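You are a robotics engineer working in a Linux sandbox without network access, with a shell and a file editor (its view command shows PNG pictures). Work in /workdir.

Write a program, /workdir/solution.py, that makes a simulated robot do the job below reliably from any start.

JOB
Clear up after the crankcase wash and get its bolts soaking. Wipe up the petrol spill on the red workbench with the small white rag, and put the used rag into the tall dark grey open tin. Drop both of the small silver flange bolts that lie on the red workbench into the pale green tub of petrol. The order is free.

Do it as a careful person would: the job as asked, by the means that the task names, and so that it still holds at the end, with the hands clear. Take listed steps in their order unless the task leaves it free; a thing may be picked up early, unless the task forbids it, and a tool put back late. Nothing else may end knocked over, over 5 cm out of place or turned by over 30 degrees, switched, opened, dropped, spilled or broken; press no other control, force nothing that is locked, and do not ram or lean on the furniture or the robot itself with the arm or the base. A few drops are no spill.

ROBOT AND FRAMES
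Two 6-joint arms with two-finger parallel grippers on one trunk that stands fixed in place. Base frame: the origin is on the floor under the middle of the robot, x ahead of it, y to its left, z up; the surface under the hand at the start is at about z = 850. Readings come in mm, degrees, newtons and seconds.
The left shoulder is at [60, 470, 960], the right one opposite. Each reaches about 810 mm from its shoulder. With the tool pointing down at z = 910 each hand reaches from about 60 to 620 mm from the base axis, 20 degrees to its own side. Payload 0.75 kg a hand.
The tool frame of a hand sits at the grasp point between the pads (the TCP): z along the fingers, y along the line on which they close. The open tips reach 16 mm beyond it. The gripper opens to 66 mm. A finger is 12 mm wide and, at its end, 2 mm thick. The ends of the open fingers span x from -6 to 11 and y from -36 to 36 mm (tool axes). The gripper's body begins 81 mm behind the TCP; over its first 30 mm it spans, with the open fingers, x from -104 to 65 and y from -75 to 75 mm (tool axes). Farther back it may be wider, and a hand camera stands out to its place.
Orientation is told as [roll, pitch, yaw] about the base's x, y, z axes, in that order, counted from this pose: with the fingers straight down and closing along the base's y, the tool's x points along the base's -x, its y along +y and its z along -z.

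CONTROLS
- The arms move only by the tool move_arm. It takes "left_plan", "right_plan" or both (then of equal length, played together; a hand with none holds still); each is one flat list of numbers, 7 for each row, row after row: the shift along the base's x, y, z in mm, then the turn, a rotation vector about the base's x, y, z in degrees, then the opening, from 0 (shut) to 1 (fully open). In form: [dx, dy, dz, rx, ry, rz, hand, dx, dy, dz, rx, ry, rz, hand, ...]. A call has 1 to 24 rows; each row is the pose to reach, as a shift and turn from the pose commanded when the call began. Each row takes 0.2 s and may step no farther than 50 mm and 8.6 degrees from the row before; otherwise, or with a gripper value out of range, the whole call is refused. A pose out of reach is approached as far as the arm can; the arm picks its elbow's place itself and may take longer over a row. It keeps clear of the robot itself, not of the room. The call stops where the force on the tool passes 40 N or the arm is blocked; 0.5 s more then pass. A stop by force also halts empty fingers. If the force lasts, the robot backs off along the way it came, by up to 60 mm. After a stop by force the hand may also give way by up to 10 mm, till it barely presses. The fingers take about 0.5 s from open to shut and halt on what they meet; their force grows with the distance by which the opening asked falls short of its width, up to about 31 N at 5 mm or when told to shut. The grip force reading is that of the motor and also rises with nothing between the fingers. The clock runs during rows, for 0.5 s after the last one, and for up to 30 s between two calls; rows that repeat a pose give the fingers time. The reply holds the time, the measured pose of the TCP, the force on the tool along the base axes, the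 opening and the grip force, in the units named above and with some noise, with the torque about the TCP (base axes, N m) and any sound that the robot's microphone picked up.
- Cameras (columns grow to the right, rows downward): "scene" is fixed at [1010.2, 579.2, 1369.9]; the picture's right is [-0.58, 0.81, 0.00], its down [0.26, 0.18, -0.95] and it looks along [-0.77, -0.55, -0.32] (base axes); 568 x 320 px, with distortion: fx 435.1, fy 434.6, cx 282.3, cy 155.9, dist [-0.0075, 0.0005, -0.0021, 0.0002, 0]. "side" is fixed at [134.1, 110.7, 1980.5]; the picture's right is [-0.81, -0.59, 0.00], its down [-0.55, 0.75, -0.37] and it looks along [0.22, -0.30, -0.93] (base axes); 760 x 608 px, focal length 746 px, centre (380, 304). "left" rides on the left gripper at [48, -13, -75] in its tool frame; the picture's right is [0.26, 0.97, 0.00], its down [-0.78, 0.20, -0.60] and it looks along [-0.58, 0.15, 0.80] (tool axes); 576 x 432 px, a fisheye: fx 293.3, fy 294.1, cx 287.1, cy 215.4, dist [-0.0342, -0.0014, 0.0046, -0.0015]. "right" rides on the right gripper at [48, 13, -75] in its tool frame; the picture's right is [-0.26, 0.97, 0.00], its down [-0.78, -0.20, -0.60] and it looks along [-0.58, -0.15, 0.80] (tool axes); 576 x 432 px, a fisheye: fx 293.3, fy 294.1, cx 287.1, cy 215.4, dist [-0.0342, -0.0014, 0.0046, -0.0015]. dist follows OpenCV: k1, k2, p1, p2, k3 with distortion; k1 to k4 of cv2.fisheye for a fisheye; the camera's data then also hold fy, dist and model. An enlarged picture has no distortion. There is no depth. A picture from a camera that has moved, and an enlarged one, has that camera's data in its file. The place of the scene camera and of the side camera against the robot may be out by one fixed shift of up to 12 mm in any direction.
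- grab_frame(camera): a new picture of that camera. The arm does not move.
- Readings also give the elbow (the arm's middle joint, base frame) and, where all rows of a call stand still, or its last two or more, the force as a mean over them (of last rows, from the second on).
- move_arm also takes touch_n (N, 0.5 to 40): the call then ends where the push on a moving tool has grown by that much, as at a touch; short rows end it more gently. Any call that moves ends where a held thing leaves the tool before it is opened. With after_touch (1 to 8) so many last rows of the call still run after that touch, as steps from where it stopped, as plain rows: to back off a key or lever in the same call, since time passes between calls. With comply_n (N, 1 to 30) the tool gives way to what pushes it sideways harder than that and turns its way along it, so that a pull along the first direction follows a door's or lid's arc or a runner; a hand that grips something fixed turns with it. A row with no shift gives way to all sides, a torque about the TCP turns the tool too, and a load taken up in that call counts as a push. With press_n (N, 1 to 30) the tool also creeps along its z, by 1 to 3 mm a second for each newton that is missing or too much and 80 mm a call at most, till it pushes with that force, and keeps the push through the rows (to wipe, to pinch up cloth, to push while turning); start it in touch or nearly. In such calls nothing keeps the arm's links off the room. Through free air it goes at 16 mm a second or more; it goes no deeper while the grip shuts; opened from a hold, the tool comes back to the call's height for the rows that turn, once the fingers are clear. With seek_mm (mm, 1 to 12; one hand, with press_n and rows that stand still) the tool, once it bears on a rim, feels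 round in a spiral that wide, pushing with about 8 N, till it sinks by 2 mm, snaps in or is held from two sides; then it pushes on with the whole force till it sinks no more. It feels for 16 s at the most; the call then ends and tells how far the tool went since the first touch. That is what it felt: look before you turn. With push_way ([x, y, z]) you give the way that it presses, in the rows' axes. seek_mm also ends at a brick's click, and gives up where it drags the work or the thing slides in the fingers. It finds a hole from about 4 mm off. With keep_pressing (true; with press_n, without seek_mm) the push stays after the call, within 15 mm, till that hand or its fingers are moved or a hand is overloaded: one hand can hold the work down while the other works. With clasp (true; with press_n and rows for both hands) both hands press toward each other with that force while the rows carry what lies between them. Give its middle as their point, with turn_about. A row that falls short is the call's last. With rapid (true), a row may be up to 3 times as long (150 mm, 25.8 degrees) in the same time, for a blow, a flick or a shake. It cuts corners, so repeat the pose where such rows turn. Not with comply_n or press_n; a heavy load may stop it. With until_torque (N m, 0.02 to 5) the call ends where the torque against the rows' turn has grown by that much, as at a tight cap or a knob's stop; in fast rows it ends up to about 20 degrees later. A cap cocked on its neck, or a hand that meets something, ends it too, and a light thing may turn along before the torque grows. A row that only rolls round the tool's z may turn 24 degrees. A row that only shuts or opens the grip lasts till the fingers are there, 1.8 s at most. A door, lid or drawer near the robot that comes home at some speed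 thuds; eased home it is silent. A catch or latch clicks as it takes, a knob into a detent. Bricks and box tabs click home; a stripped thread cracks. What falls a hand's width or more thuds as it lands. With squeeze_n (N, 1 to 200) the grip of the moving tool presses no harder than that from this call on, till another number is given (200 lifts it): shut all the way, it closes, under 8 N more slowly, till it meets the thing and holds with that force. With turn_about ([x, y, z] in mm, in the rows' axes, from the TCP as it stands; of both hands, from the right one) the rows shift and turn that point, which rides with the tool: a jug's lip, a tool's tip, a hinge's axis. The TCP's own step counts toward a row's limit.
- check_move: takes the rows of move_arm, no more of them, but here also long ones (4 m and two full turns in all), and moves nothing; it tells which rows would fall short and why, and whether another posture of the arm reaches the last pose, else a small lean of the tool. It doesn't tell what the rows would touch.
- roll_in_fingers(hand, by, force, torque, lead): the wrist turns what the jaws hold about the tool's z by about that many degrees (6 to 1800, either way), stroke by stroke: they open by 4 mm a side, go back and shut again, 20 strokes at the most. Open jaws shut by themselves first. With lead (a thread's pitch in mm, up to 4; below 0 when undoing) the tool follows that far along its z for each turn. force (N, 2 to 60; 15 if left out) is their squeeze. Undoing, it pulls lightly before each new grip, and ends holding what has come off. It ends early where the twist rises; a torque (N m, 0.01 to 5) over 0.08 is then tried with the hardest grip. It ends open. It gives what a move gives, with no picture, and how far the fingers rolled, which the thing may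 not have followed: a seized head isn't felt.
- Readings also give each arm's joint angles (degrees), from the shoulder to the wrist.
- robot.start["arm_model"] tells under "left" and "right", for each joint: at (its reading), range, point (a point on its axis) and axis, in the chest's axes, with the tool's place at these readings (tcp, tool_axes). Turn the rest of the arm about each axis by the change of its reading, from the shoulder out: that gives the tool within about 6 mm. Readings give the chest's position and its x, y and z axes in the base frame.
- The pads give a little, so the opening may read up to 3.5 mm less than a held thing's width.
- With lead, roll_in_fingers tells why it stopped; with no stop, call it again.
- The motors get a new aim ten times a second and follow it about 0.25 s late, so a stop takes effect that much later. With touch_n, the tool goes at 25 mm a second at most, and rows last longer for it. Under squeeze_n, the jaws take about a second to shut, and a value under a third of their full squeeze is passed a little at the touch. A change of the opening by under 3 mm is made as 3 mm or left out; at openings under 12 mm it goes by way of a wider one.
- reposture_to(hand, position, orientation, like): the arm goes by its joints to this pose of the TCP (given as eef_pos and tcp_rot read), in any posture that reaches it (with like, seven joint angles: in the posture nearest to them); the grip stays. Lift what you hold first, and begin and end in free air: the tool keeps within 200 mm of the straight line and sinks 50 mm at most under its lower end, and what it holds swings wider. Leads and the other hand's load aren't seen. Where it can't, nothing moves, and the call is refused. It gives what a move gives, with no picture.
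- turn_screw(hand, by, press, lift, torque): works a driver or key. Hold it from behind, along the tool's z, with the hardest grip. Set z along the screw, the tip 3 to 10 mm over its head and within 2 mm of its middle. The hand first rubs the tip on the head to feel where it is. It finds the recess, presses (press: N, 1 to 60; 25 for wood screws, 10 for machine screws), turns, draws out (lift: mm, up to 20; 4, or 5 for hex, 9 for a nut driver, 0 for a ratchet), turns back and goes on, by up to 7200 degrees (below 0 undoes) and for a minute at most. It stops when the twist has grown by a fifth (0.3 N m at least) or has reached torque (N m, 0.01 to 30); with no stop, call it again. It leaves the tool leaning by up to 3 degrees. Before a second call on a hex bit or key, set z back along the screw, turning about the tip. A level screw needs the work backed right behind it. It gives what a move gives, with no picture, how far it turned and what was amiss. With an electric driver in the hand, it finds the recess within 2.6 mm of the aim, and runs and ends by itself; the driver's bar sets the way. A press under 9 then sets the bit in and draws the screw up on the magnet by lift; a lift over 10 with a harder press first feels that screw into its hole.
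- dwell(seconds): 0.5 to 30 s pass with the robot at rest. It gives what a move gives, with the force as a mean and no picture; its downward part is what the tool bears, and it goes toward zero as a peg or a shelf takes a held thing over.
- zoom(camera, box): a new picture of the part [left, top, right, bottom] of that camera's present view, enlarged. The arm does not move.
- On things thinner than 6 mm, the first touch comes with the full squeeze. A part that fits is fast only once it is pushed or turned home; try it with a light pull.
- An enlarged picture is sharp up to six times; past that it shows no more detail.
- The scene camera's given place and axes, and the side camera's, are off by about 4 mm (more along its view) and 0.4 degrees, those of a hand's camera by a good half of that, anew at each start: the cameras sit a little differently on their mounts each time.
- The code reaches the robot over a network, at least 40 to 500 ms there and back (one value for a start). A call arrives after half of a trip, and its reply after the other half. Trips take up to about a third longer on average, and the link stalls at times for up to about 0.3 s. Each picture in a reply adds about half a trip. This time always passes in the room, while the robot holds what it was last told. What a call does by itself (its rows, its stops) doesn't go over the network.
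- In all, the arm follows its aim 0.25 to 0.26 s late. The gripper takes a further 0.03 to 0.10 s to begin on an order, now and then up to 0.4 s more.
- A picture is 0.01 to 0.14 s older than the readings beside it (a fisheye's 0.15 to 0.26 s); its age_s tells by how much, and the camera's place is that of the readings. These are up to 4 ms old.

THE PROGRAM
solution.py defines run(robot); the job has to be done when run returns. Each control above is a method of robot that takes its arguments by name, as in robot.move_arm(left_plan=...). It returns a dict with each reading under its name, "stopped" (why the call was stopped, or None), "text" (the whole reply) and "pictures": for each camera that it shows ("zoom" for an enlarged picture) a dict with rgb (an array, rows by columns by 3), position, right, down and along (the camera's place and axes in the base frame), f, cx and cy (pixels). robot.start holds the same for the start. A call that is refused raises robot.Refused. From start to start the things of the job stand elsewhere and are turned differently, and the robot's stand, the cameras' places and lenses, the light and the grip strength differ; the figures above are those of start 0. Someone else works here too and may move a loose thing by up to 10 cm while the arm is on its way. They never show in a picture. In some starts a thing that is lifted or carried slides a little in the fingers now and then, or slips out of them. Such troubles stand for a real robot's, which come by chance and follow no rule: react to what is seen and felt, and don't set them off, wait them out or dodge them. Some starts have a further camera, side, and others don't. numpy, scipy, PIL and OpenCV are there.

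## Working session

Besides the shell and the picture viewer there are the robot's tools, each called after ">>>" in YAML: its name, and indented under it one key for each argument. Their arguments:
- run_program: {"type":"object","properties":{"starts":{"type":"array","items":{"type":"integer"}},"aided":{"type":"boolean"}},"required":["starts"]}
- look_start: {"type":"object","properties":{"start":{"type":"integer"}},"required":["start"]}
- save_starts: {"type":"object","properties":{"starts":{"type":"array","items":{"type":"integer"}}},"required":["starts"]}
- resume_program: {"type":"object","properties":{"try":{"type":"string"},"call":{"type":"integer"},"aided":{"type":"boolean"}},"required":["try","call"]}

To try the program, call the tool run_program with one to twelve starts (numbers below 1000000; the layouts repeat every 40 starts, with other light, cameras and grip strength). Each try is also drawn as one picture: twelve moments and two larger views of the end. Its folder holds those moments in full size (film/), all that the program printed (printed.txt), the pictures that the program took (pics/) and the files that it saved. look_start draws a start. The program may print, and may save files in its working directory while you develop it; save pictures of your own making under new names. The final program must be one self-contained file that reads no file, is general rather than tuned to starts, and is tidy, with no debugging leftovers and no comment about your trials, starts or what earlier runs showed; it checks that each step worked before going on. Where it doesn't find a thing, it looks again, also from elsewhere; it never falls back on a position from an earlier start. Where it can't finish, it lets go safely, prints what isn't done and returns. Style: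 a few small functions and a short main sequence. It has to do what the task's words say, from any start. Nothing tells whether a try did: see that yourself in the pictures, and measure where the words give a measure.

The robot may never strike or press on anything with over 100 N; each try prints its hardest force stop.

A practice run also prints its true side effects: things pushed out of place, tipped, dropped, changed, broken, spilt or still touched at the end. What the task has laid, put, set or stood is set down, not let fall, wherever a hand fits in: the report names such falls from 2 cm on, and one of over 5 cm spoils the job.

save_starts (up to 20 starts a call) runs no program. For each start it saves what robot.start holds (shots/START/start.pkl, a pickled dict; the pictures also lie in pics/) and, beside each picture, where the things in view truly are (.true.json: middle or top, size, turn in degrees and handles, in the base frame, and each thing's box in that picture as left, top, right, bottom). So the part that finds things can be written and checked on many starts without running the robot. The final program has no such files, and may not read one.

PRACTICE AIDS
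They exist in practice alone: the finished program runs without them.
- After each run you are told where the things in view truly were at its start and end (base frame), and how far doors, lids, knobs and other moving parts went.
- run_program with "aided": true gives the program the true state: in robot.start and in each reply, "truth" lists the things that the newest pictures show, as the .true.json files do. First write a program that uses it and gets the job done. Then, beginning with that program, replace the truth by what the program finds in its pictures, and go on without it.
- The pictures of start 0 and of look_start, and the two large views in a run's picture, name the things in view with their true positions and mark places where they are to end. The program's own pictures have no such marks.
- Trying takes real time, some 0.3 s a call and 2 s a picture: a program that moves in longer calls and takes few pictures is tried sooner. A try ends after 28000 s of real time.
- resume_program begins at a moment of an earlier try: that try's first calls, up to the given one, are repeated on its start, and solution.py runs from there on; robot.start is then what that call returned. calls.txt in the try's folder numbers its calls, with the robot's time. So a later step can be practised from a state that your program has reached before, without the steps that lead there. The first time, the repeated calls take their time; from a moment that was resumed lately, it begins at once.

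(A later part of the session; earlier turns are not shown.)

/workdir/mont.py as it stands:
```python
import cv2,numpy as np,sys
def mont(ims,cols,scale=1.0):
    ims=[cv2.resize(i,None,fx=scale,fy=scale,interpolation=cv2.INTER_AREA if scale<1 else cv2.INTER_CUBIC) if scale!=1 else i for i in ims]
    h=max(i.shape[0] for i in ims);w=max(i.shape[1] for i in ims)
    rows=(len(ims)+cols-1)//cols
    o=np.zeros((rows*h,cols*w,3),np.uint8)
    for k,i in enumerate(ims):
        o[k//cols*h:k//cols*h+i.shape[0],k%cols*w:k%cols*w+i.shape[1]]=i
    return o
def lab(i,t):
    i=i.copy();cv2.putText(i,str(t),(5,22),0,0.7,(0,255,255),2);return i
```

>>> run_program:
  starts: [1,2,4,5,8,9,10,13,15,17,18,19]
  aided: true

```text
start 1: the program ran to its end; ended at 389 s after 194 calls; force stops 0; side effects: none; picture: runs/011_start1/film.png
truly, at the start (base frame, mm): white rag middle [640.0, -169.0, 850.0], its own corners [[701.0, -213.0, 851.0], [677.0, -132.0, 850.0], [598.0, -135.0, 850.0], [579.0, -191.0, 850.0]], 100% lying open; waste petrol tin middle [418.0, -453.0, 925.0], turned -172.0 degrees; short flange bolt middle [275.0, -12.0, 857.0], turned 127.0 degrees; pale green tub middle [425.0, 51.0, 893.0], turned 155.0 degrees; medium flange bolt middle [267.0, -67.0, 856.0], turned -150.0 degrees; lid middle [570.0, 420.0, 1065.0], turned 90.0 degrees; motor oil bottle middle [570.0, 420.0, 961.0], turned 90.0 degrees; measuring jug middle [580.0, 260.0, 922.0], turned -70.0 degrees; degreaser spray trigger middle [570.0, 73.0, 1075.0], turned to -0.0 degrees (shut 0.0, open 20.0)
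truly, at the end (base frame, mm): white rag middle [403.0, -452.0, 861.0], its own corners [[421.0, -462.0, 854.0], [418.0, -430.0, 860.0], [382.0, -448.0, 854.0], [364.0, -453.0, 856.0]], 41% lying open; waste petrol tin middle [418.0, -453.0, 925.0], turned -172.0 degrees; short flange bolt middle [425.0, 75.0, 857.0], turned 142.0 degrees; pale green tub middle [425.0, 51.0, 893.0], turned 155.0 degrees; medium flange bolt middle [449.0, 46.0, 860.0], turned -93.0 degrees; air valve middle [512.0, -551.0, 976.0], turned to 0.0 degrees (shut 0.0, open 90.0); lid middle [570.0, 420.0, 1065.0], turned 90.0 degrees; motor oil bottle middle [570.0, 420.0, 961.0], turned 90.0 degrees; measuring jug middle [580.0, 260.0, 922.0], turned -70.0 degrees
truly, parts that move: degreaser spray trigger turns from 0 (shut) to 20 (open) degrees: -0 at the start, -0 to -0 on the way, -0 at the end; air valve turns from 0 (shut) to 90 (open) degrees: 0 at the start, 0 to 0 on the way, 0 at the end
All done.

start 2: the program ran to its end; ended at 523 s after 267 calls; force stops 0; side effects: none; picture: runs/011_start2/film.png
truly, at the start (base frame, mm): white rag middle [640.0, -119.0, 850.0], its own corners [[701.0, -163.0, 851.0], [677.0, -82.0, 850.0], [598.0, -85.0, 850.0], [579.0, -141.0, 850.0]], 100% lying open; waste petrol tin middle [465.0, -339.0, 925.0], turned -97.0 degrees; short flange bolt middle [300.0, -67.0, 857.0], turned 162.0 degrees; pale green tub middle [351.0, 136.0, 893.0], turned 111.0 degrees; medium flange bolt middle [350.0, -121.0, 856.0], turned 78.0 degrees; lid middle [570.0, 470.0, 1065.0], turned 90.0 degrees; motor oil bottle middle [570.0, 470.0, 961.0], turned 90.0 degrees; measuring jug middle [580.0, 310.0, 922.0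], turned -70.0 degrees; air valve middle [512.0, -501.0, 976.0], turned to 0.0 degrees (shut 0.0, open 90.0)
truly, at the end (base frame, mm): white rag middle [441.0, -350.0, 862.0], its own corners [[456.0, -358.0, 854.0], [445.0, -340.0, 854.0], [413.0, -340.0, 857.0], [416.0, -355.0, 874.0]], 32% lying open; waste petrol tin middle [465.0, -339.0, 925.0], turned -97.0 degrees; short flange bolt middle [347.0, 160.0, 871.0], turned 105.0 degrees; pale green tub middle [351.0, 136.0, 893.0], turned 111.0 degrees; medium flange bolt middle [373.0, 142.0, 858.0], turned -92.0 degrees; lid middle [570.0, 470.0, 1065.0], turned 90.0 degrees; air valve middle [512.0, -501.0, 976.0], turned to 0.0 degrees (shut 0.0, open 90.0); motor oil bottle middle [570.0, 470.0, 961.0], turned 90.0 degrees; measuring jug middle [580.0, 310.0, 922.0], turned -70.0 degrees; degreaser spray trigger middle [570.0, 123.0, 1075.0], turned to -0.0 degrees (shut 0.0, open 20.0)
truly, parts that move: air valve turns from 0 (shut) to 90 (open) degrees: 0 at the start, 0 to 0 on the way, 0 at the end; degreaser spray trigger turns from 0 (shut) to 20 (open) degrees: -0 at the start, -0 to -0 on the way, -0 at the end
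Not done: the spill is not wiped up.

start 4: the program ran to its end; ended at 339 s after 175 calls; force stops 0; side effects: none; picture: runs/011_start4/film.png
truly, at the start (base frame, mm): white rag middle [640.0, 181.0, 850.0], its own corners [[701.0, 137.0, 851.0], [677.0, 218.0, 850.0], [598.0, 215.0, 850.0], [579.0, 159.0, 850.0]], 100% lying open; waste petrol tin middle [368.0, -9.0, 925.0], turned -68.0 degrees; short flange bolt middle [475.0, 271.0, 857.0], turned -10.0 degrees; pale green tub middle [416.0, 452.0, 893.0], turned 94.0 degrees; medium flange bolt middle [280.0, 110.0, 856.0], turned -128.0 degrees; degreaser spray trigger middle [570.0, 423.0, 1075.0], turned to -0.0 degrees (shut 0.0, open 20.0); air valve middle [512.0, -201.0, 976.0], turned to 0.0 degrees (shut 0.0, open 90.0); degreaser spray middle [570.0, 460.0, 985.0], turned 90.0 degrees; chrome collar middle [560.0, 320.0, 860.0], turned 90.0 degrees
truly, at the end (base frame, mm): white rag middle [368.0, 4.0, 860.0], its own corners [[376.0, -54.0, 854.0], [368.0, 4.0, 854.0], [354.0, 39.0, 854.0], [347.0, 14.0, 854.0]], 39% lying open; waste petrol tin middle [368.0, -9.0, 925.0], turned -68.0 degrees; short flange bolt middle [437.0, 463.0, 858.0], turned -14.0 degrees; pale green tub middle [416.0, 452.0, 893.0], turned 94.0 degrees; medium flange bolt middle [428.0, 445.0, 857.0], turned 16.0 degrees; degreaser spray trigger middle [570.0, 423.0, 1075.0], turned to -0.0 degrees (shut 0.0, open 20.0); degreaser spray middle [570.0, 460.0, 985.0], turned 90.0 degrees; air valve middle [512.0, -201.0, 976.0], turned to 0.0 degrees (shut 0.0, open 90.0); measuring jug middle [580.0, 610.0, 922.0], turned -70.0 degrees; chrome collar middle [560.0, 320.0,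 860.0], turned 90.0 degrees
truly, parts that move: degreaser spray trigger turns from 0 (shut) to 20 (open) degrees: -0 at the start, -0 to -0 on the way, -0 at the end; air valve turns from 0 (shut) to 90 (open) degrees: 0 at the start, 0 to 0 on the way, 0 at the end
All done.

start 5: the program ran to its end; ended at 307 s after 176 calls; force stops 0; side effects: none; picture: runs/011_start5/film.png
truly, at the start (base frame, mm): white rag middle [640.0, 181.0, 850.0], its own corners [[701.0, 137.0, 851.0], [677.0, 218.0, 850.0], [598.0, 215.0, 850.0], [579.0, 159.0, 850.0]], 100% lying open; waste petrol tin middle [338.0, -29.0, 925.0], turned 159.0 degrees; short flange bolt middle [468.0, 247.0, 857.0], turned -14.0 degrees; pale green tub middle [398.0, 404.0, 893.0], turned 80.0 degrees; medium flange bolt middle [298.0, 206.0, 856.0], turned -175.0 degrees; degreaser spray trigger middle [570.0, 423.0, 1075.0], turned to -0.0 degrees (shut 0.0, open 20.0); degreaser spray middle [570.0, 460.0, 985.0], turned 90.0 degrees; air valve middle [512.0, -201.0, 976.0], turned to 0.0 degrees (shut 0.0, open 90.0); chrome collar middle [560.0, 320.0, 860.0], turned 90.0 degrees
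truly, at the end (base frame, mm): white rag middle [339.0, -27.0, 860.0], its own corners [[355.0, -85.0, 854.0], [351.0, -30.0, 854.0], [335.0, 4.0, 854.0], [316.0, -21.0, 858.0]], 40% lying open; waste petrol tin middle [338.0, -29.0, 925.0], turned 158.0 degrees; short flange bolt middle [393.0, 378.0, 858.0], turned -6.0 degrees; pale green tub middle [398.0, 404.0, 893.0], turned 80.0 degrees; medium flange bolt middle [394.0, 411.0, 860.0], turned -174.0 degrees; degreaser spray trigger middle [570.0, 423.0, 1075.0], turned to -0.0 degrees (shut 0.0, open 20.0); degreaser spray middle [570.0, 460.0, 985.0], turned 90.0 degrees; air valve middle [512.0, -201.0, 976.0], turned to 0.0 degrees (shut 0.0, open 90.0); measuring jug middle [580.0, 610.0, 922.0], turned -70.0 degrees; lid middle [570.0, 770.0, 1065.0], turned 90.0 degrees; chrome collar middle [560.0, 320.0, 860.0], turned 90.0 degrees
truly, parts that move: degreaser spray trigger turns from 0 (shut) to 20 (open) degrees: -0 at the start, -0 to -0 on the way, -0 at the end; air valve turns from 0 (shut) to 90 (open) degrees: 0 at the start, 0 to 0 on the way, 0 at the end
All done.

start 8: the program ran to its end; ended at 369 s after 180 calls; force stops 0; side effects: none; picture: runs/011_start8/film.png
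truly, at the start (base frame, mm): white rag middle [640.0, 181.0, 850.0], its own corners [[701.0, 137.0, 851.0], [677.0, 218.0, 850.0], [598.0, 215.0, 850.0], [579.0, 159.0, 850.0]], 100% lying open; waste petrol tin middle [422.0, -91.0, 925.0], turned 37.0 degrees; short flange bolt middle [316.0, 388.0, 857.0], turned -10.0 degrees; pale green tub middle [445.0, 286.0, 893.0], turned -119.0 degrees; medium flange bolt middle [270.0, 93.0, 856.0], turned -45.0 degrees; degreaser spray trigger middle [570.0, 423.0, 1075.0], turned to -0.0 degrees (shut 0.0, open 20.0); air valve middle [512.0, -201.0, 976.0], turned to 0.0 degrees (shut 0.0, open 90.0); degreaser spray middle [570.0, 460.0, 985.0], turned 90.0 degrees; chrome collar middle [560.0, 320.0, 860.0], turned 90.0 degrees
truly, at the end (base frame, mm): white rag middle [424.0, -100.0, 858.0], its own corners [[433.0, -144.0, 874.0], [444.0, -108.0, 855.0], [409.0, -52.0, 854.0], [405.0, -88.0, 854.0]], 53% lying open; waste petrol tin middle [422.0, -91.0, 925.0], turned 37.0 degrees; short flange bolt middle [420.0, 294.0, 869.0], turned 164.0 degrees; pale green tub middle [445.0, 286.0, 893.0], turned -119.0 degrees; medium flange bolt middle [460.0, 280.0, 860.0], turned -27.0 degrees; degreaser spray trigger middle [570.0, 423.0, 1075.0], turned to -0.0 degrees (shut 0.0, open 20.0); degreaser spray middle [570.0, 460.0, 985.0], turned 90.0 degrees; air valve middle [512.0, -201.0, 976.0], turned to 0.0 degrees (shut 0.0, open 90.0); measuring jug middle [580.0, 610.0, 922.0], turned -70.0 degrees; chrome collar middle [560.0, 320.0, 860.0], turned 90.0 degrees
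truly, parts that move: degreaser spray trigger turns from 0 (shut) to 20 (open) degrees: -0 at the start, -0 to -0 on the way, -0 at the end; air valve turns from 0 (shut) to 90 (open) degrees: 0 at the start, 0 to 0 on the way, 0 at the end
All done.

start 9: the program ran to its end; ended at 379 s after 232 calls; force stops 0; side effects: none; picture: runs/011_start9/film.png
truly, at the start (base frame, mm): white rag middle [640.0, -119.0, 850.0], its own corners [[701.0, -162.0, 851.0], [677.0, -82.0, 850.0], [598.0, -85.0, 850.0], [580.0, -140.0, 850.0]], 100% lying open; waste petrol tin middle [422.0, -401.0, 925.0], turned 107.0 degrees; short flange bolt middle [354.0, 31.0, 857.0], turned -126.0 degrees; pale green tub middle [396.0, 140.0, 893.0], turned -164.0 degrees; medium flange bolt middle [302.0, -13.0, 856.0], turned -108.0 degrees; lid middle [570.0, 470.0, 1065.0], turned 90.0 degrees; motor oil bottle middle [570.0, 470.0, 961.0], turned 90.0 degrees; measuring jug middle [580.0, 310.0, 922.0], turned -70.0 degrees; air valve middle [512.0, -501.0, 976.0], turned to 0.0 degrees (shut 0.0, open 90.0); degreaser spray trigger middle [570.0, 124.0, 1075.0], turned to -0.0 degrees (shut 0.0, open 20.0)
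truly, at the end (base frame, mm): white rag middle [390.0, -402.0, 863.0], its own corners [[412.0, -416.0, 854.0], [398.0, -386.0, 854.0], [368.0, -392.0, 854.0], [383.0, -394.0, 885.0]], 31% lying open; waste petrol tin middle [422.0, -401.0, 925.0], turned 107.0 degrees; short flange bolt middle [416.0, 133.0, 857.0], turned 23.0 degrees; pale green tub middle [396.0, 140.0, 893.0], turned -164.0 degrees; medium flange bolt middle [391.0, 124.0, 860.0], turned -41.0 degrees; air valve middle [512.0, -501.0, 976.0], turned to 0.0 degrees (shut 0.0, open 90.0); lid middle [570.0, 470.0, 1065.0], turned 90.0 degrees; motor oil bottle middle [570.0, 470.0, 961.0], turned 90.0 degrees; measuring jug middle [580.0, 310.0, 922.0], turned -70.0 degrees; degreaser spray trigger middle [570.0, 124.0, 1075.0], turned to -0.0 degrees (shut 0.0, open 20.0)
truly, parts that move: air valve turns from 0 (shut) to 90 (open) degrees: 0 at the start, 0 to 0 on the way, 0 at the end; degreaser spray trigger turns from 0 (shut) to 20 (open) degrees: -0 at the start, -0 to -0 on the way, -0 at the end
Looking again: the bolt is no longer where it was.
All done.

start 10: the program ran to its end; ended at 427 s after 255 calls; force stops 0; side effects: none; picture: runs/011_start10/film.png
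truly, at the start (base frame, mm): white rag middle [640.0, -119.0, 850.0], its own corners [[701.0, -163.0, 851.0], [677.0, -82.0, 850.0], [598.0, -85.0, 850.0], [579.0, -141.0, 850.0]], 100% lying open; waste petrol tin middle [399.0, -334.0, 925.0], turned -124.0 degrees; short flange bolt middle [429.0, -11.0, 857.0], turned 155.0 degrees; pale green tub middle [358.0, 154.0, 893.0], turned 2.0 degrees; medium flange bolt middle [314.0, -208.0, 856.0], turned 18.0 degrees; lid middle [570.0, 470.0, 1065.0], turned 90.0 degrees; motor oil bottle middle [570.0, 470.0, 961.0], turned 90.0 degrees; measuring jug middle [580.0, 310.0, 922.0], turned -70.0 degrees; air valve middle [512.0, -501.0, 976.0], turned to 0.0 degrees (shut 0.0, open 90.0)
truly, at the end (base frame, mm): white rag middle [379.0, -341.0, 862.0], its own corners [[397.0, -350.0, 854.0], [406.0, -317.0, 854.0], [345.0, -327.0, 857.0], [343.0, -347.0, 879.0]], 37% lying open; waste petrol tin middle [399.0, -334.0, 925.0], turned -124.0 degrees; short flange bolt middle [353.0, 168.0, 872.0], turned -53.0 degrees; pale green tub middle [358.0, 154.0, 893.0], turned 2.0 degrees; medium flange bolt middle [331.0, 154.0, 872.0], turned 153.0 degrees; air valve middle [512.0, -501.0, 976.0], turned to 0.0 degrees (shut 0.0, open 90.0); lid middle [570.0, 470.0, 1065.0], turned 90.0 degrees; motor oil bottle middle [570.0, 470.0, 961.0], turned 90.0 degrees; measuring jug middle [580.0, 310.0, 922.0], turned -70.0 degrees; degreaser spray trigger middle [570.0, 123.0, 1075.0], turned to -0.0 degrees (shut 0.0, open 20.0)
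truly, parts that move: air valve turns from 0 (shut) to 90 (open) degrees: 0 at the start, 0 to 0 on the way, 0 at the end; degreaser spray trigger turns from 0 (shut) to 20 (open) degrees: -0 at the start, -0 to -0 on the way, -0 at the end
Looking again: the tub is out of this arm's reach.
All done.

start 13: the program ran to its end; ended at 353 s after 200 calls; force stops 0; side effects: none; picture: runs/011_start13/film.png
truly, at the start (base frame, mm): white rag middle [640.0, -119.0, 850.0], its own corners [[701.0, -163.0, 851.0], [677.0, -82.0, 850.0], [598.0, -85.0, 850.0], [579.0, -141.0, 850.0]], 100% lying open; waste petrol tin middle [420.0, -396.0, 925.0], turned 94.0 degrees; short flange bolt middle [272.0, -41.0, 857.0], turned -115.0 degrees; pale green tub middle [344.0, 70.0, 893.0], turned 143.0 degrees; medium flange bolt middle [310.0, -188.0, 856.0], turned 141.0 degrees; lid middle [570.0, 470.0, 1065.0], turned 90.0 degrees; motor oil bottle middle [570.0, 470.0, 961.0], turned 90.0 degrees; measuring jug middle [580.0, 310.0, 922.0], turned -70.0 degrees; air valve middle [512.0, -501.0, 976.0], turned to 0.0 degrees (shut 0.0, open 90.0)
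truly, at the end (base frame, mm): white rag middle [400.0, -386.0, 861.0], its own corners [[386.0, -403.0, 854.0], [435.0, -384.0, 855.0], [379.0, -356.0, 857.0], [369.0, -369.0, 876.0]], 36% lying open; waste petrol tin middle [420.0, -396.0, 925.0], turned 94.0 degrees; short flange bolt middle [340.0, 50.0, 857.0], turned -31.0 degrees; pale green tub middle [344.0, 70.0, 893.0], turned 143.0 degrees; medium flange bolt middle [326.0, 82.0, 858.0], turned -97.0 degrees; air valve middle [512.0, -501.0, 976.0], turned to 0.0 degrees (shut 0.0, open 90.0); lid middle [570.0, 470.0, 1065.0], turned 90.0 degrees; motor oil bottle middle [570.0, 470.0, 961.0], turned 90.0 degrees; measuring jug middle [580.0, 310.0, 922.0], turned -70.0 degrees; degreaser spray trigger middle [570.0, 123.0, 1075.0], turned to -0.0 degrees (shut 0.0, open 20.0)
truly, parts that move: air valve turns from 0 (shut) to 90 (open) degrees: 0 at the start, 0 to 0 on the way, 0 at the end; degreaser spray trigger turns from 0 (shut) to 20 (open) degrees: -0 at the start, -0 to -0 on the way, -0 at the end
All done.

start 15: the program ran to its end; ended at 324 s after 193 calls; force stops 0; side effects: none; picture: runs/011_start15/film.png
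truly, at the start (base frame, mm): white rag middle [640.0, -119.0, 850.0], its own corners [[701.0, -163.0, 851.0], [677.0, -82.0, 850.0], [598.0, -85.0, 850.0], [579.0, -141.0, 850.0]], 100% lying open; waste petrol tin middle [462.0, -441.0, 925.0], turned -1.0 degrees; short flange bolt middle [283.0, 28.0, 857.0], turned 176.0 degrees; pale green tub middle [398.0, 115.0, 893.0], turned 179.0 degrees; medium flange bolt middle [294.0, -148.0, 856.0], turned 77.0 degrees; lid middle [570.0, 470.0, 1065.0], turned 90.0 degrees; motor oil bottle middle [570.0, 470.0, 961.0], turned 90.0 degrees; measuring jug middle [580.0, 310.0, 922.0], turned -70.0 degrees; air valve middle [512.0, -501.0, 976.0], turned to 0.0 degrees (shut 0.0, open 90.0); degreaser spray trigger middle [570.0, 123.0, 1075.0], turned to -0.0 degrees (shut 0.0, open 20.0)
truly, at the end (base frame, mm): white rag middle [446.0, -442.0, 862.0], its own corners [[448.0, -466.0, 857.0], [489.0, -430.0, 855.0], [424.0, -417.0, 859.0], [405.0, -445.0, 870.0]], 44% lying open; waste petrol tin middle [462.0, -441.0, 925.0], turned -1.0 degrees; short flange bolt middle [392.0, 122.0, 872.0], turned -53.0 degrees; pale green tub middle [398.0, 115.0, 893.0], turned 179.0 degrees; medium flange bolt middle [376.0, 120.0, 857.0], turned 103.0 degrees; air valve middle [512.0, -501.0, 976.0], turned to 0.0 degrees (shut 0.0, open 90.0); lid middle [570.0, 470.0, 1065.0], turned 90.0 degrees; motor oil bottle middle [570.0, 470.0, 961.0], turned 90.0 degrees; measuring jug middle [580.0, 310.0, 922.0], turned -70.0 degrees
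truly, parts that move: air valve turns from 0 (shut) to 90 (open) degrees: 0 at the start, 0 to 0 on the way, 0 at the end; degreaser spray trigger turns from 0 (shut) to 20 (open) degrees: -0 at the start, -0 to -0 on the way, -0 at the end
All done.

start 17: the program ran to its end; ended at 1343 s after 883 calls; force stops 0; side effects: none; picture: runs/011_start17/film.png
truly, at the start (base frame, mm): white rag middle [640.0, 181.0, 850.0], its own corners [[701.0, 137.0, 851.0], [677.0, 218.0, 850.0], [598.0, 215.0, 850.0], [579.0, 159.0, 850.0]], 100% lying open; waste petrol tin middle [407.0, -47.0, 925.0], turned -155.0 degrees; short flange bolt middle [338.0, 360.0, 857.0], turned -178.0 degrees; pale green tub middle [324.0, 281.0, 893.0], turned -177.0 degrees; medium flange bolt middle [302.0, 193.0, 856.0], turned 128.0 degrees; degreaser spray trigger middle [570.0, 423.0, 1075.0], turned to -0.0 degrees (shut 0.0, open 20.0); air valve middle [512.0, -201.0, 976.0], turned to 0.0 degrees (shut 0.0, open 90.0); degreaser spray middle [570.0, 460.0, 985.0], turned 90.0 degrees; chrome collar middle [560.0, 320.0, 860.0], turned 90.0 degrees
truly, at the end (base frame, mm): white rag middle [406.0, -37.0, 857.0], its own corners [[392.0, -95.0, 854.0], [439.0, -54.0, 857.0], [422.0, 9.0, 858.0], [381.0, 1.0, 860.0]], 66% lying open; waste petrol tin middle [407.0, -47.0, 925.0], turned -155.0 degrees; short flange bolt middle [338.0, 360.0, 857.0], turned -178.0 degrees; pale green tub middle [324.0, 281.0, 893.0], turned -177.0 degrees; medium flange bolt middle [302.0, 193.0, 856.0], turned 128.0 degrees; degreaser spray trigger middle [570.0, 423.0, 1075.0], turned to -0.0 degrees (shut 0.0, open 20.0); degreaser spray middle [570.0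, 460.0, 985.0], turned 90.0 degrees; air valve middle [512.0, -201.0, 976.0], turned to 0.0 degrees (shut 0.0, open 90.0); measuring jug middle [580.0, 610.0, 922.0], turned -70.0 degrees; chrome collar middle [560.0, 320.0, 860.0], turned 90.0 degrees
truly, parts that move: degreaser spray trigger turns from 0 (shut) to 20 (open) degrees: -0 at the start, -0 to -0 on the way, -0 at the end; air valve turns from 0 (shut) to 90 (open) degrees: 0 at the start, 0 to 0 on the way, 0 at the end
Looking again: the tin or the tub was not seen.
Looking again: the tin or the tub was not seen.
Looking again: the bolt is no longer where it was.
Looking again: the tin or the tub was not seen.
Looking again: the tin or the tub was not seen.
Looking again: the tin or the tub was not seen.
Looking again: the tin or the tub was not seen.
Looking again: the bolt is no longer where it was.
Looking again: the tin or the tub was not seen.
Looking again: the tin or the tub was not seen.
Looking again: the bolt is no longer where it was.
Looking again: the tin or the tub was not seen.
Looking again: the tin or the tub was not seen.
Looking again: the tin or the tub was not seen.
Looking again: the tin or the tub was not seen.
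Not done: 2 bolt(s) not in the tub.

start 18: the program ran to its end; ended at 318 s after 172 calls; force stops 0; side effects: none; picture: runs/011_start18/film.png
truly, at the start (base frame, mm): white rag middle [640.0, 181.0, 850.0], its own corners [[701.0, 137.0, 851.0], [677.0, 218.0, 850.0], [598.0, 215.0, 850.0], [579.0, 159.0, 850.0]], 100% lying open; waste petrol tin middle [454.0, -45.0, 925.0], turned -108.0 degrees; short flange bolt middle [321.0, 176.0, 857.0], turned 33.0 degrees; pale green tub middle [347.0, 380.0, 893.0], turned 147.0 degrees; medium flange bolt middle [406.0, 84.0, 856.0], turned 176.0 degrees; degreaser spray trigger middle [570.0, 423.0, 1075.0], turned to -0.0 degrees (shut 0.0, open 20.0); air valve middle [512.0, -201.0, 976.0], turned to 0.0 degrees (shut 0.0, open 90.0); chrome collar middle [560.0, 320.0, 860.0], turned 90.0 degrees
truly, at the end (base frame, mm): white rag middle [458.0, -45.0, 859.0], its own corners [[473.0, -95.0, 854.0], [467.0, -44.0, 854.0], [458.0, -5.0, 854.0], [436.0, -17.0, 854.0]], 47% lying open; waste petrol tin middle [454.0, -45.0, 925.0], turned -108.0 degrees; short flange bolt middle [362.0, 363.0, 857.0], turned -17.0 degrees; pale green tub middle [347.0, 380.0, 893.0], turned 147.0 degrees; medium flange bolt middle [346.0, 396.0, 857.0], turned 163.0 degrees; degreaser spray trigger middle [570.0, 423.0, 1075.0], turned to -0.0 degrees (shut 0.0, open 20.0); degreaser spray middle [570.0, 460.0, 985.0], turned 90.0 degrees; air valve middle [512.0, -201.0, 976.0], turned to 0.0 degrees (shut 0.0, open 90.0); measuring jug middle [580.0, 610.0, 922.0], turned -70.0 degrees; chrome collar middle [560.0, 320.0, 860.0], turned 90.0 degrees
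truly, parts that move: degreaser spray trigger turns from 0 (shut) to 20 (open) degrees: -0 at the start, -0 to -0 on the way, -0 at the end; air valve turns from 0 (shut) to 90 (open) degrees: 0 at the start, 0 to 0 on the way, 0 at the end
All done.

start 19: the program ran to its end; ended at 391 s after 193 calls; force stops 0; side effects: none; picture: runs/011_start19/film.png
truly, at the start (base frame, mm): white rag middle [590.0, -119.0, 850.0], its own corners [[651.0, -162.0, 851.0], [627.0, -82.0, 850.0], [548.0, -85.0, 850.0], [530.0, -140.0, 850.0]], 100% lying open; waste petrol tin middle [413.0, -365.0, 925.0], turned 92.0 degrees; short flange bolt middle [208.0, 34.0, 857.0], turned -148.0 degrees; pale green tub middle [316.0, 123.0, 893.0], turned -30.0 degrees; medium flange bolt middle [268.0, -236.0, 856.0], turned 43.0 degrees; lid middle [520.0, 470.0, 1065.0], turned 90.0 degrees; motor oil bottle middle [520.0, 470.0, 961.0], turned 90.0 degrees; measuring jug middle [530.0, 310.0, 922.0], turned -70.0 degrees; air valve middle [462.0, -501.0, 976.0], turned to 0.0 degrees (shut 0.0, open 90.0); degreaser spray trigger middle [520.0, 124.0, 1075.0], turned to -0.0 degrees (shut 0.0, open 20.0); degreaser spray middle [520.0, 160.0, 985.0], turned 90.0 degrees
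truly, at the end (base frame, mm): white rag middle [389.0, -377.0, 861.0], its own corners [[391.0, -382.0, 854.0], [391.0, -351.0, 860.0], [380.0, -375.0, 854.0], [356.0, -366.0, 859.0]], 32% lying open; waste petrol tin middle [413.0, -365.0, 925.0], turned 92.0 degrees; short flange bolt middle [334.0, 111.0, 860.0], turned -64.0 degrees; pale green tub middle [316.0, 123.0, 893.0], turned -30.0 degrees; medium flange bolt middle [312.0, 136.0, 858.0], turned 96.0 degrees; lid middle [520.0, 470.0, 1065.0], turned 90.0 degrees; air valve middle [462.0, -501.0, 976.0], turned to 0.0 degrees (shut 0.0, open 90.0); motor oil bottle middle [520.0, 470.0, 961.0], turned 90.0 degrees; measuring jug middle [530.0, 310.0, 922.0], turned -70.0 degrees; degreaser spray trigger middle [520.0, 124.0, 1075.0], turned to -0.0 degrees (shut 0.0, open 20.0); degreaser spray middle [520.0, 160.0, 985.0], turned 90.0 degrees
truly, parts that move: air valve turns from 0 (shut) to 90 (open) degrees: 0 at the start, 0 to 0 on the way, 0 at the end; degreaser spray trigger turns from 0 (shut) to 20 (open) degrees: -0 at the start, -0 to -0 on the way, -0 at the end
All done.
```

```bash
cd /workdir && cat sumlog.sh lg.py t9.py off.py && grep -E "SURVEY|like|find|bolts|wet|TRUTH|END|SOUND|real" runs/011_start17/log.txt | cut -c1-260 | head -90
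```

```text
for s in "$@"; do d=$(ls -d runs/*_start$s | tail -1); echo "#### $d"; grep -E "SURVEY|like|bolts|wet|END (pinch|deliver|wipe|set|take|rub|survey) .|look [0-9]+ False|real|stopped|slipped|SOUND|Error|TRUTH moved (waste|pale)" $d/log.txt | grep -v -E "look ([0-9]|1[01]) False" | sed 's/, /,/g; s/SURVEY \[[0-9,]*\]/SURVEY/; s/  */ /g' | cut -c1-170 | tr '\n' ';' ; echo; done
import sys,glob,pickle,os
from mont import *
def rdir(x=None):
    if x is None or x=='-': return max(glob.glob('runs/*'),key=os.path.getmtime)
    return x if '/' in x else sorted(glob.glob(f'runs/*_start{x}'))[-1]
def load(x=None):
    L=pickle.load(open(rdir(x)+'/log.pkl','rb'))
    for p in L['pics']: p['pic']['rgb']=cv2.imdecode(p['pic']['rgb'],1)
    return L
if __name__=='__main__':
    L=load(sys.argv[1]);ids=eval('np.r_['+sys.argv[2]+']')
    sc=float(sys.argv[3]) if len(sys.argv)>3 else 0.75
    cv2.imwrite('v/a.jpg',mont([lab(L['pics'][i]['pic']['rgb'][:,:,::-1],i) for i in ids],int(3/sc+0.01),sc),[1,88])
from off import *
import re
ims=[];r2=[];r3=[]
for s in sys.argv[1:]:
    L=load(s);b=bench_of(L);txt=open(rdir(s)+'/log.txt').read()
    ids=[int(m) for m in re.findall(r'look (\d+) [^\n]*\n(?:[^\n]*TRUTH[^\n]*\n)*   like tin [^\n]*\n   find tin [^\n]*\n(?!   like tub)',txt)]
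    last=L['surveys'][-1][0]-1
    for i in (ids[0],ids[0]+1 if L['pics'][ids[0]+1]['load'] is None else ids[-1]+1):
        ims.append(lab(cv2.resize(L['pics'][i]['pic']['rgb'][:,:,::-1],(432,324)),f'{s}:{i}'))
    v,=views(L,ids[:1]);g=map_grid(0.6,b.tin.top,b.tin.centre,97);ims.append(c8(*v.from_above(g,3.)))
    grid=map_grid(0.7,near=b.spill.mean(0),reach=113)
    for k in (0,-1):
        e=b.evidence(views(L,L['surveys'][k]),grid,lambda rgb,seen:np.moveaxis(rgb,-1,0));ims.append(c8(np.moveaxis(e,0,-1),np.ones(e.shape[1:])))
cv2.imwrite('v/a.jpg',np.vstack([np.hstack([cv2.resize(x,(x.shape[1]*324//x.shape[0] if x.shape[1]>400 else 324,324)) for x in ims[i:i+5]]) for i in range(0,len(ims),5)]),[1,88])
from lg import *
exec(open('final.py').read())
def views(L,ids,clear=True):
    out=[]
    for i in ids:
        p=L['pics'][i];hs=[]
        v=View(p['pic'],[]);v.correct(p['error'])
        if clear: v.clear=np.unpackbits(p['clear']).reshape(432,576)>0
        else:
            R=turn_of(p['pose']);t=p['pose'][:3]-R.apply([0,0,16]);r=v.read_pos,v.read_rot
            D=Rot.from_rotvec(p['error'][3:],degrees=True);t=v.read_pos+D.inv().apply(t-v.pos);R=D.inv()*R
            v=View(p['pic'],[t+R.apply((np.array(h)+[0,1.5,0])*[1,s,1]) for h in FINGER_HULLS for s in(-1,1)]);v.correct(p['error'])
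        v.rgb=balanced(p['pic']['rgb'],v.clear);out.append(v)
    return out
def bench_of(L,k=0):
    b=Bench();b.__dict__.update(L['bench']);vs=views(L,L['surveys'][k])
    for c in (b.tin,b.tub): c.find(vs)
    return b
def g8(x): return cv2.cvtColor(np.clip(x*255,0,255).astype(np.uint8),8)
def c8(rgb,seen): return (np.clip(rgb[...,::-1]*100,0,255)*(0.4+0.6*seen[...,None])).astype(np.uint8)
   like tin 0.77
   find tin True [401. -46.]
   like tub 0.21
   find tub False None
   bolts [([298.9, 191.8], 127, 0.48), ([335.5, 356.2], -179, 0.31)]
   SURVEY [0, 1, 2, 3, 4, 5, 6, 7, 8, 9, 10, 11] tin [401. -46.] tub None rag ([635, 175], 7860) spill ([433, 152], 6576) front 234.0
== END survey the tin or the tub was not seen
   like tin 0.77
   find tin True [401. -46.]
   like tub 0.22
   find tub False None
   bolts [([299.4, 191.3], 127, 0.47)]
   SURVEY [12, 13, 14, 15, 16, 17, 18, 19, 20, 21, 22, 23] tin [401. -46.] tub None rag ([634, 175], 9264) spill ([433, 152], 6576) front 234.0
== END survey the tin or the tub was not seen
   like tin 0.78
   find tin True [401. -46.]
   like tub 0.32
   find tub True [320. 278.]
   bolts [([299.1, 192.0], 129, 0.54), ([335.5, 356.2], -179, 0.51)]
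   SURVEY [24, 25, 26, 27, 28, 29, 30, 31, 32, 33, 34, 35] tin [401. -46.] tub [320. 278.] rag ([634, 175], 9280) spill ([433, 152], 6576) front 234.0
== END survey 
   bolts []
== END take_bolt the bolt is no longer where it was
   like tin 0.73
   find tin True [401. -46.]
   like tub 0.26
   find tub False [320. 278.]
   bolts [([299.1, 191.7], 128, 0.52), ([335.5, 356.1], -180, 0.32)]
   SURVEY [37, 38, 39, 40, 41, 42, 43, 44, 45, 46, 47, 48] tin [401. -46.] tub None rag ([634, 175], 9280) spill ([433, 152], 6576) front 236.0
== END survey the tin or the tub was not seen
   like tin 0.77
   find tin True [401. -46.]
   like tub 0.23
   find tub False None
   bolts [([299.3, 191.4], 127, 0.45)]
   SURVEY [49, 50, 51, 52, 53, 54, 55, 56, 57, 58, 59, 60] tin [401. -46.] tub None rag ([634, 175], 9288) spill ([433, 152], 6576) front 234.0
== END survey the tin or the tub was not seen
   like tin 0.79
   find tin True [401. -46.]
   like tub 0.33
   find tub True [320. 278.]
   bolts [([299.0, 192.0], 129, 0.54), ([335.0, 356.2], -179, 0.51)]
   SURVEY [61, 62, 63, 64, 65, 66, 67, 68, 69, 70, 71, 72] tin [401. -46.] tub [320. 278.] rag ([635, 175], 9252) spill ([433, 152], 6576) front 234.0
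== END survey 
== END pinch 
== END take_rag 
      TRUTH moved white rag [400, 127, 855] [386, 159, 854]
== END rub 
      TRUTH moved white rag [459, 84, 855] [430, 186, 854]
      TRUTH moved white rag [430, 186, 854] [409, 163, 853]
      TRUTH moved white rag [409, 163, 853] [392, 132, 854]
== END rub 
   wet 0 1.0 
   like tin 0.39
   find tin True [401. -46.]
== END deliver 
   like tin 0.75
   find tin True [401. -46.]
   like tub 0.25
   find tub False [320. 278.]
   bolts [([299.0, 191.7], 128, 0.52), ([335.5, 356.3], -179, 0.32)]
   SURVEY [79, 80, 81, 82, 83, 84, 85, 86, 87, 88, 89, 90] tin [401. -46.] tub None rag None spill ([433, 152], 6576) front 236.0
== END survey the tin or the tub was not seen
   like tin 0.77
   find tin True [401. -46.]
   like tub 0.22
   find tub False None
   bolts [([299.3, 191.2], 128, 0.46)]
   SURVEY [91, 92, 93, 94, 95, 96, 97, 98, 99, 100, 101, 102] tin [401. -46.] tub None rag None spill ([433, 152], 6576) front 234.0
== END survey the tin or the tub was not seen
   like tin 0.79
   find tin True [401. -46.]
   like tub 0.31
   find tub True [320. 278.]
   bolts [([299.0, 192.0], 129, 0.55), ([335.5, 356.3], -179, 0.49)]
   SURVEY [103, 104, 105, 106, 107, 108, 109, 110, 111, 112, 113, 114] tin [401. -46.] tub [320. 278.] rag None spill ([433, 152], 6576) front 236.0
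== END survey 
   bolts []
== END take_bolt the bolt is no longer where it was
   like tin 0.73
   find tin True [401. -46.]
   like tub 0.26
   find tub False [320. 278.]
   bolts [([299.0, 191.6], 128, 0.52), ([335.5, 356.2], -180, 0.31)]
   SURVEY [116, 117, 118, 119, 120, 121, 122, 123, 124, 125, 126, 127] tin [401. -46.] tub None rag None spill ([433, 152], 6576) front 234.0
== END survey the tin or the tub was not seen
   like tin 0.77
   find tin True [401. -46.]
   like tub 0.22
   find tub False None
```

```bash
cd /workdir && grep -E "SURVEY|like|find|bolts|wet|TRUTH|END|SOUND|real" runs/011_start2/log.txt | cut -c1-260 | head -60; echo; grep -E "SURVEY|like|find|bolts|wet|TRUTH|END|SOUND|real" runs/011_start9/log.txt | cut -c1-260 | head -60
```

```text
   like tin 0.61
   find tin True [ 476.  -347.5]
   like tub 0.54
   find tub True [354.5 137. ]
   bolts [([354.7, -124.9], 80, 0.53), ([303.9, -69.8], 164, 0.52)]
   SURVEY [0, 1, 2, 3, 4, 5, 6, 7, 8, 9, 10, 11] tin [ 476.  -347.5] tub [354.5 137. ] rag ([652, -123], 8136) spill ([444, -150], 7056) front 240.0
== END survey 
   bolts [([354.3, -125.0], 78, 0.54)]
   bolts [([354.5, -125.1], 79, 0.55), ([414.4, -161.3], 106, 0.51)]
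== END pinch 
== END take_bolt 
   like tub 0.39
   find tub True [353.  138.5]
      TRUTH moved medium flange bolt [348, 143, 935] [373, 142, 858]
== END deliver 
   bolts [([305.4, -70.4], 164, 0.56)]
   bolts [([306.1, -70.7], 163, 0.54)]
== END pinch 
== END take_bolt 
   like tub 0.34
   find tub True [353.  138.5]
== END deliver 
== END pinch 
== END take_rag 
== END rub 
== END rub 
   wet 359 1.0 [441, -132]
== END rub 
   wet 66 1.0 [385, -163]
== END rub 
   wet 61 1.0 [386, -164]
== END rub 
   wet 61 1.0 [386, -164]
== END rub 
   wet 55 1.0 [387, -164]
== END rub 
   wet 73 0.99 [386, -164]
== END rub 
   wet 77 1.0 [386, -164]
== END rub 
   like tin 0.39
   find tin True [ 473.  -344.5]
== END deliver 
   like tin 0.57
   find tin True [ 476.  -347.5]
   like tub 0.48
   find tub True [354.5 135.5]
   bolts []
   SURVEY [37, 38, 39, 40, 41, 42, 43, 44, 45, 46, 47, 48] tin [ 476.  -347.5] tub [354.5 135.5] rag None spill ([444, -150], 7056) front 240.0
== END survey 
real 1848 cpu 45

   like tin 0.56
   find tin True [ 420.5 -401.5]
   like tub 0.64
   find tub True [395.  138.5]
   bolts [([300.9, -15.1], 73, 0.54), ([354.3, 29.5], 54, 0.5)]
   SURVEY [0, 1, 2, 3, 4, 5, 6, 7, 8, 9, 10, 11] tin [ 420.5 -401.5] tub [395.  138.5] rag ([641, -125], 7792) spill ([436, -148], 6652) front 238.0
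== END survey 
   bolts [([354.0, 26.9], 57, 0.55), ([301.1, -15.4], 72, 0.55)]
   bolts [([301.2, -15.5], 71, 0.57), ([354.8, 27.5], 55, 0.54)]
== END pinch 
== END take_bolt 
   like tub 0.4
   find tub True [395.  138.5]
      TRUTH moved medium flange bolt [394, 141, 930] [396, 133, 860]
== END deliver 
   bolts []
== END take_bolt the bolt is no longer where it was
   like tin 0.57
   find tin True [ 420.5 -401.5]
   like tub 0.59
   find tub True [395.  138.5]
   bolts [([354.5, 29.5], 53, 0.52)]
   SURVEY [16, 17, 18, 19, 20, 21, 22, 23, 24, 25, 26, 27] tin [ 420.5 -401.5] tub [395.  138.5] rag ([640, -125], 9348) spill ([436, -148], 6652) front 238.0
== END survey 
   bolts [([353.7, 27.0], 59, 0.51)]
   bolts [([353.8, 27.1], 58, 0.52)]
== END pinch 
== END take_bolt 
   like tub 0.4
   find tub True [395.  138.5]
      TRUTH moved short flange bolt [398, 140, 931] [416, 133, 857]
      TRUTH moved medium flange bolt [396, 133, 860] [391, 124, 860]
== END deliver 
== END pinch 
== END take_rag 
== END rub 
== END rub 
   wet 0 1.0 
   like tin 0.41
   find tin True [ 420.5 -401.5]
== END deliver 
   like tin 0.61
   find tin True [ 420.5 -401.5]
   like tub 0.57
   find tub True [395.  138.5]
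   bolts []
   SURVEY [37, 38, 39, 40, 41, 42, 43, 44, 45, 46, 47, 48] tin [ 420.5 -401.5] tub [395.  138.5] rag None spill ([436, -148], 6652) front 238.0
== END survey 
real 942 cpu 51
```

```bash
cd /workdir && python3 lg.py 17 6:12,36,29 0.75 && cp v/a.jpg v/b.jpg && python3 lg.py 2 28:37 0.75 && cp v/a.jpg v/c.jpg && python3 lg.py 9 12:16,28,29 0.75
```

```text
(no output)
```

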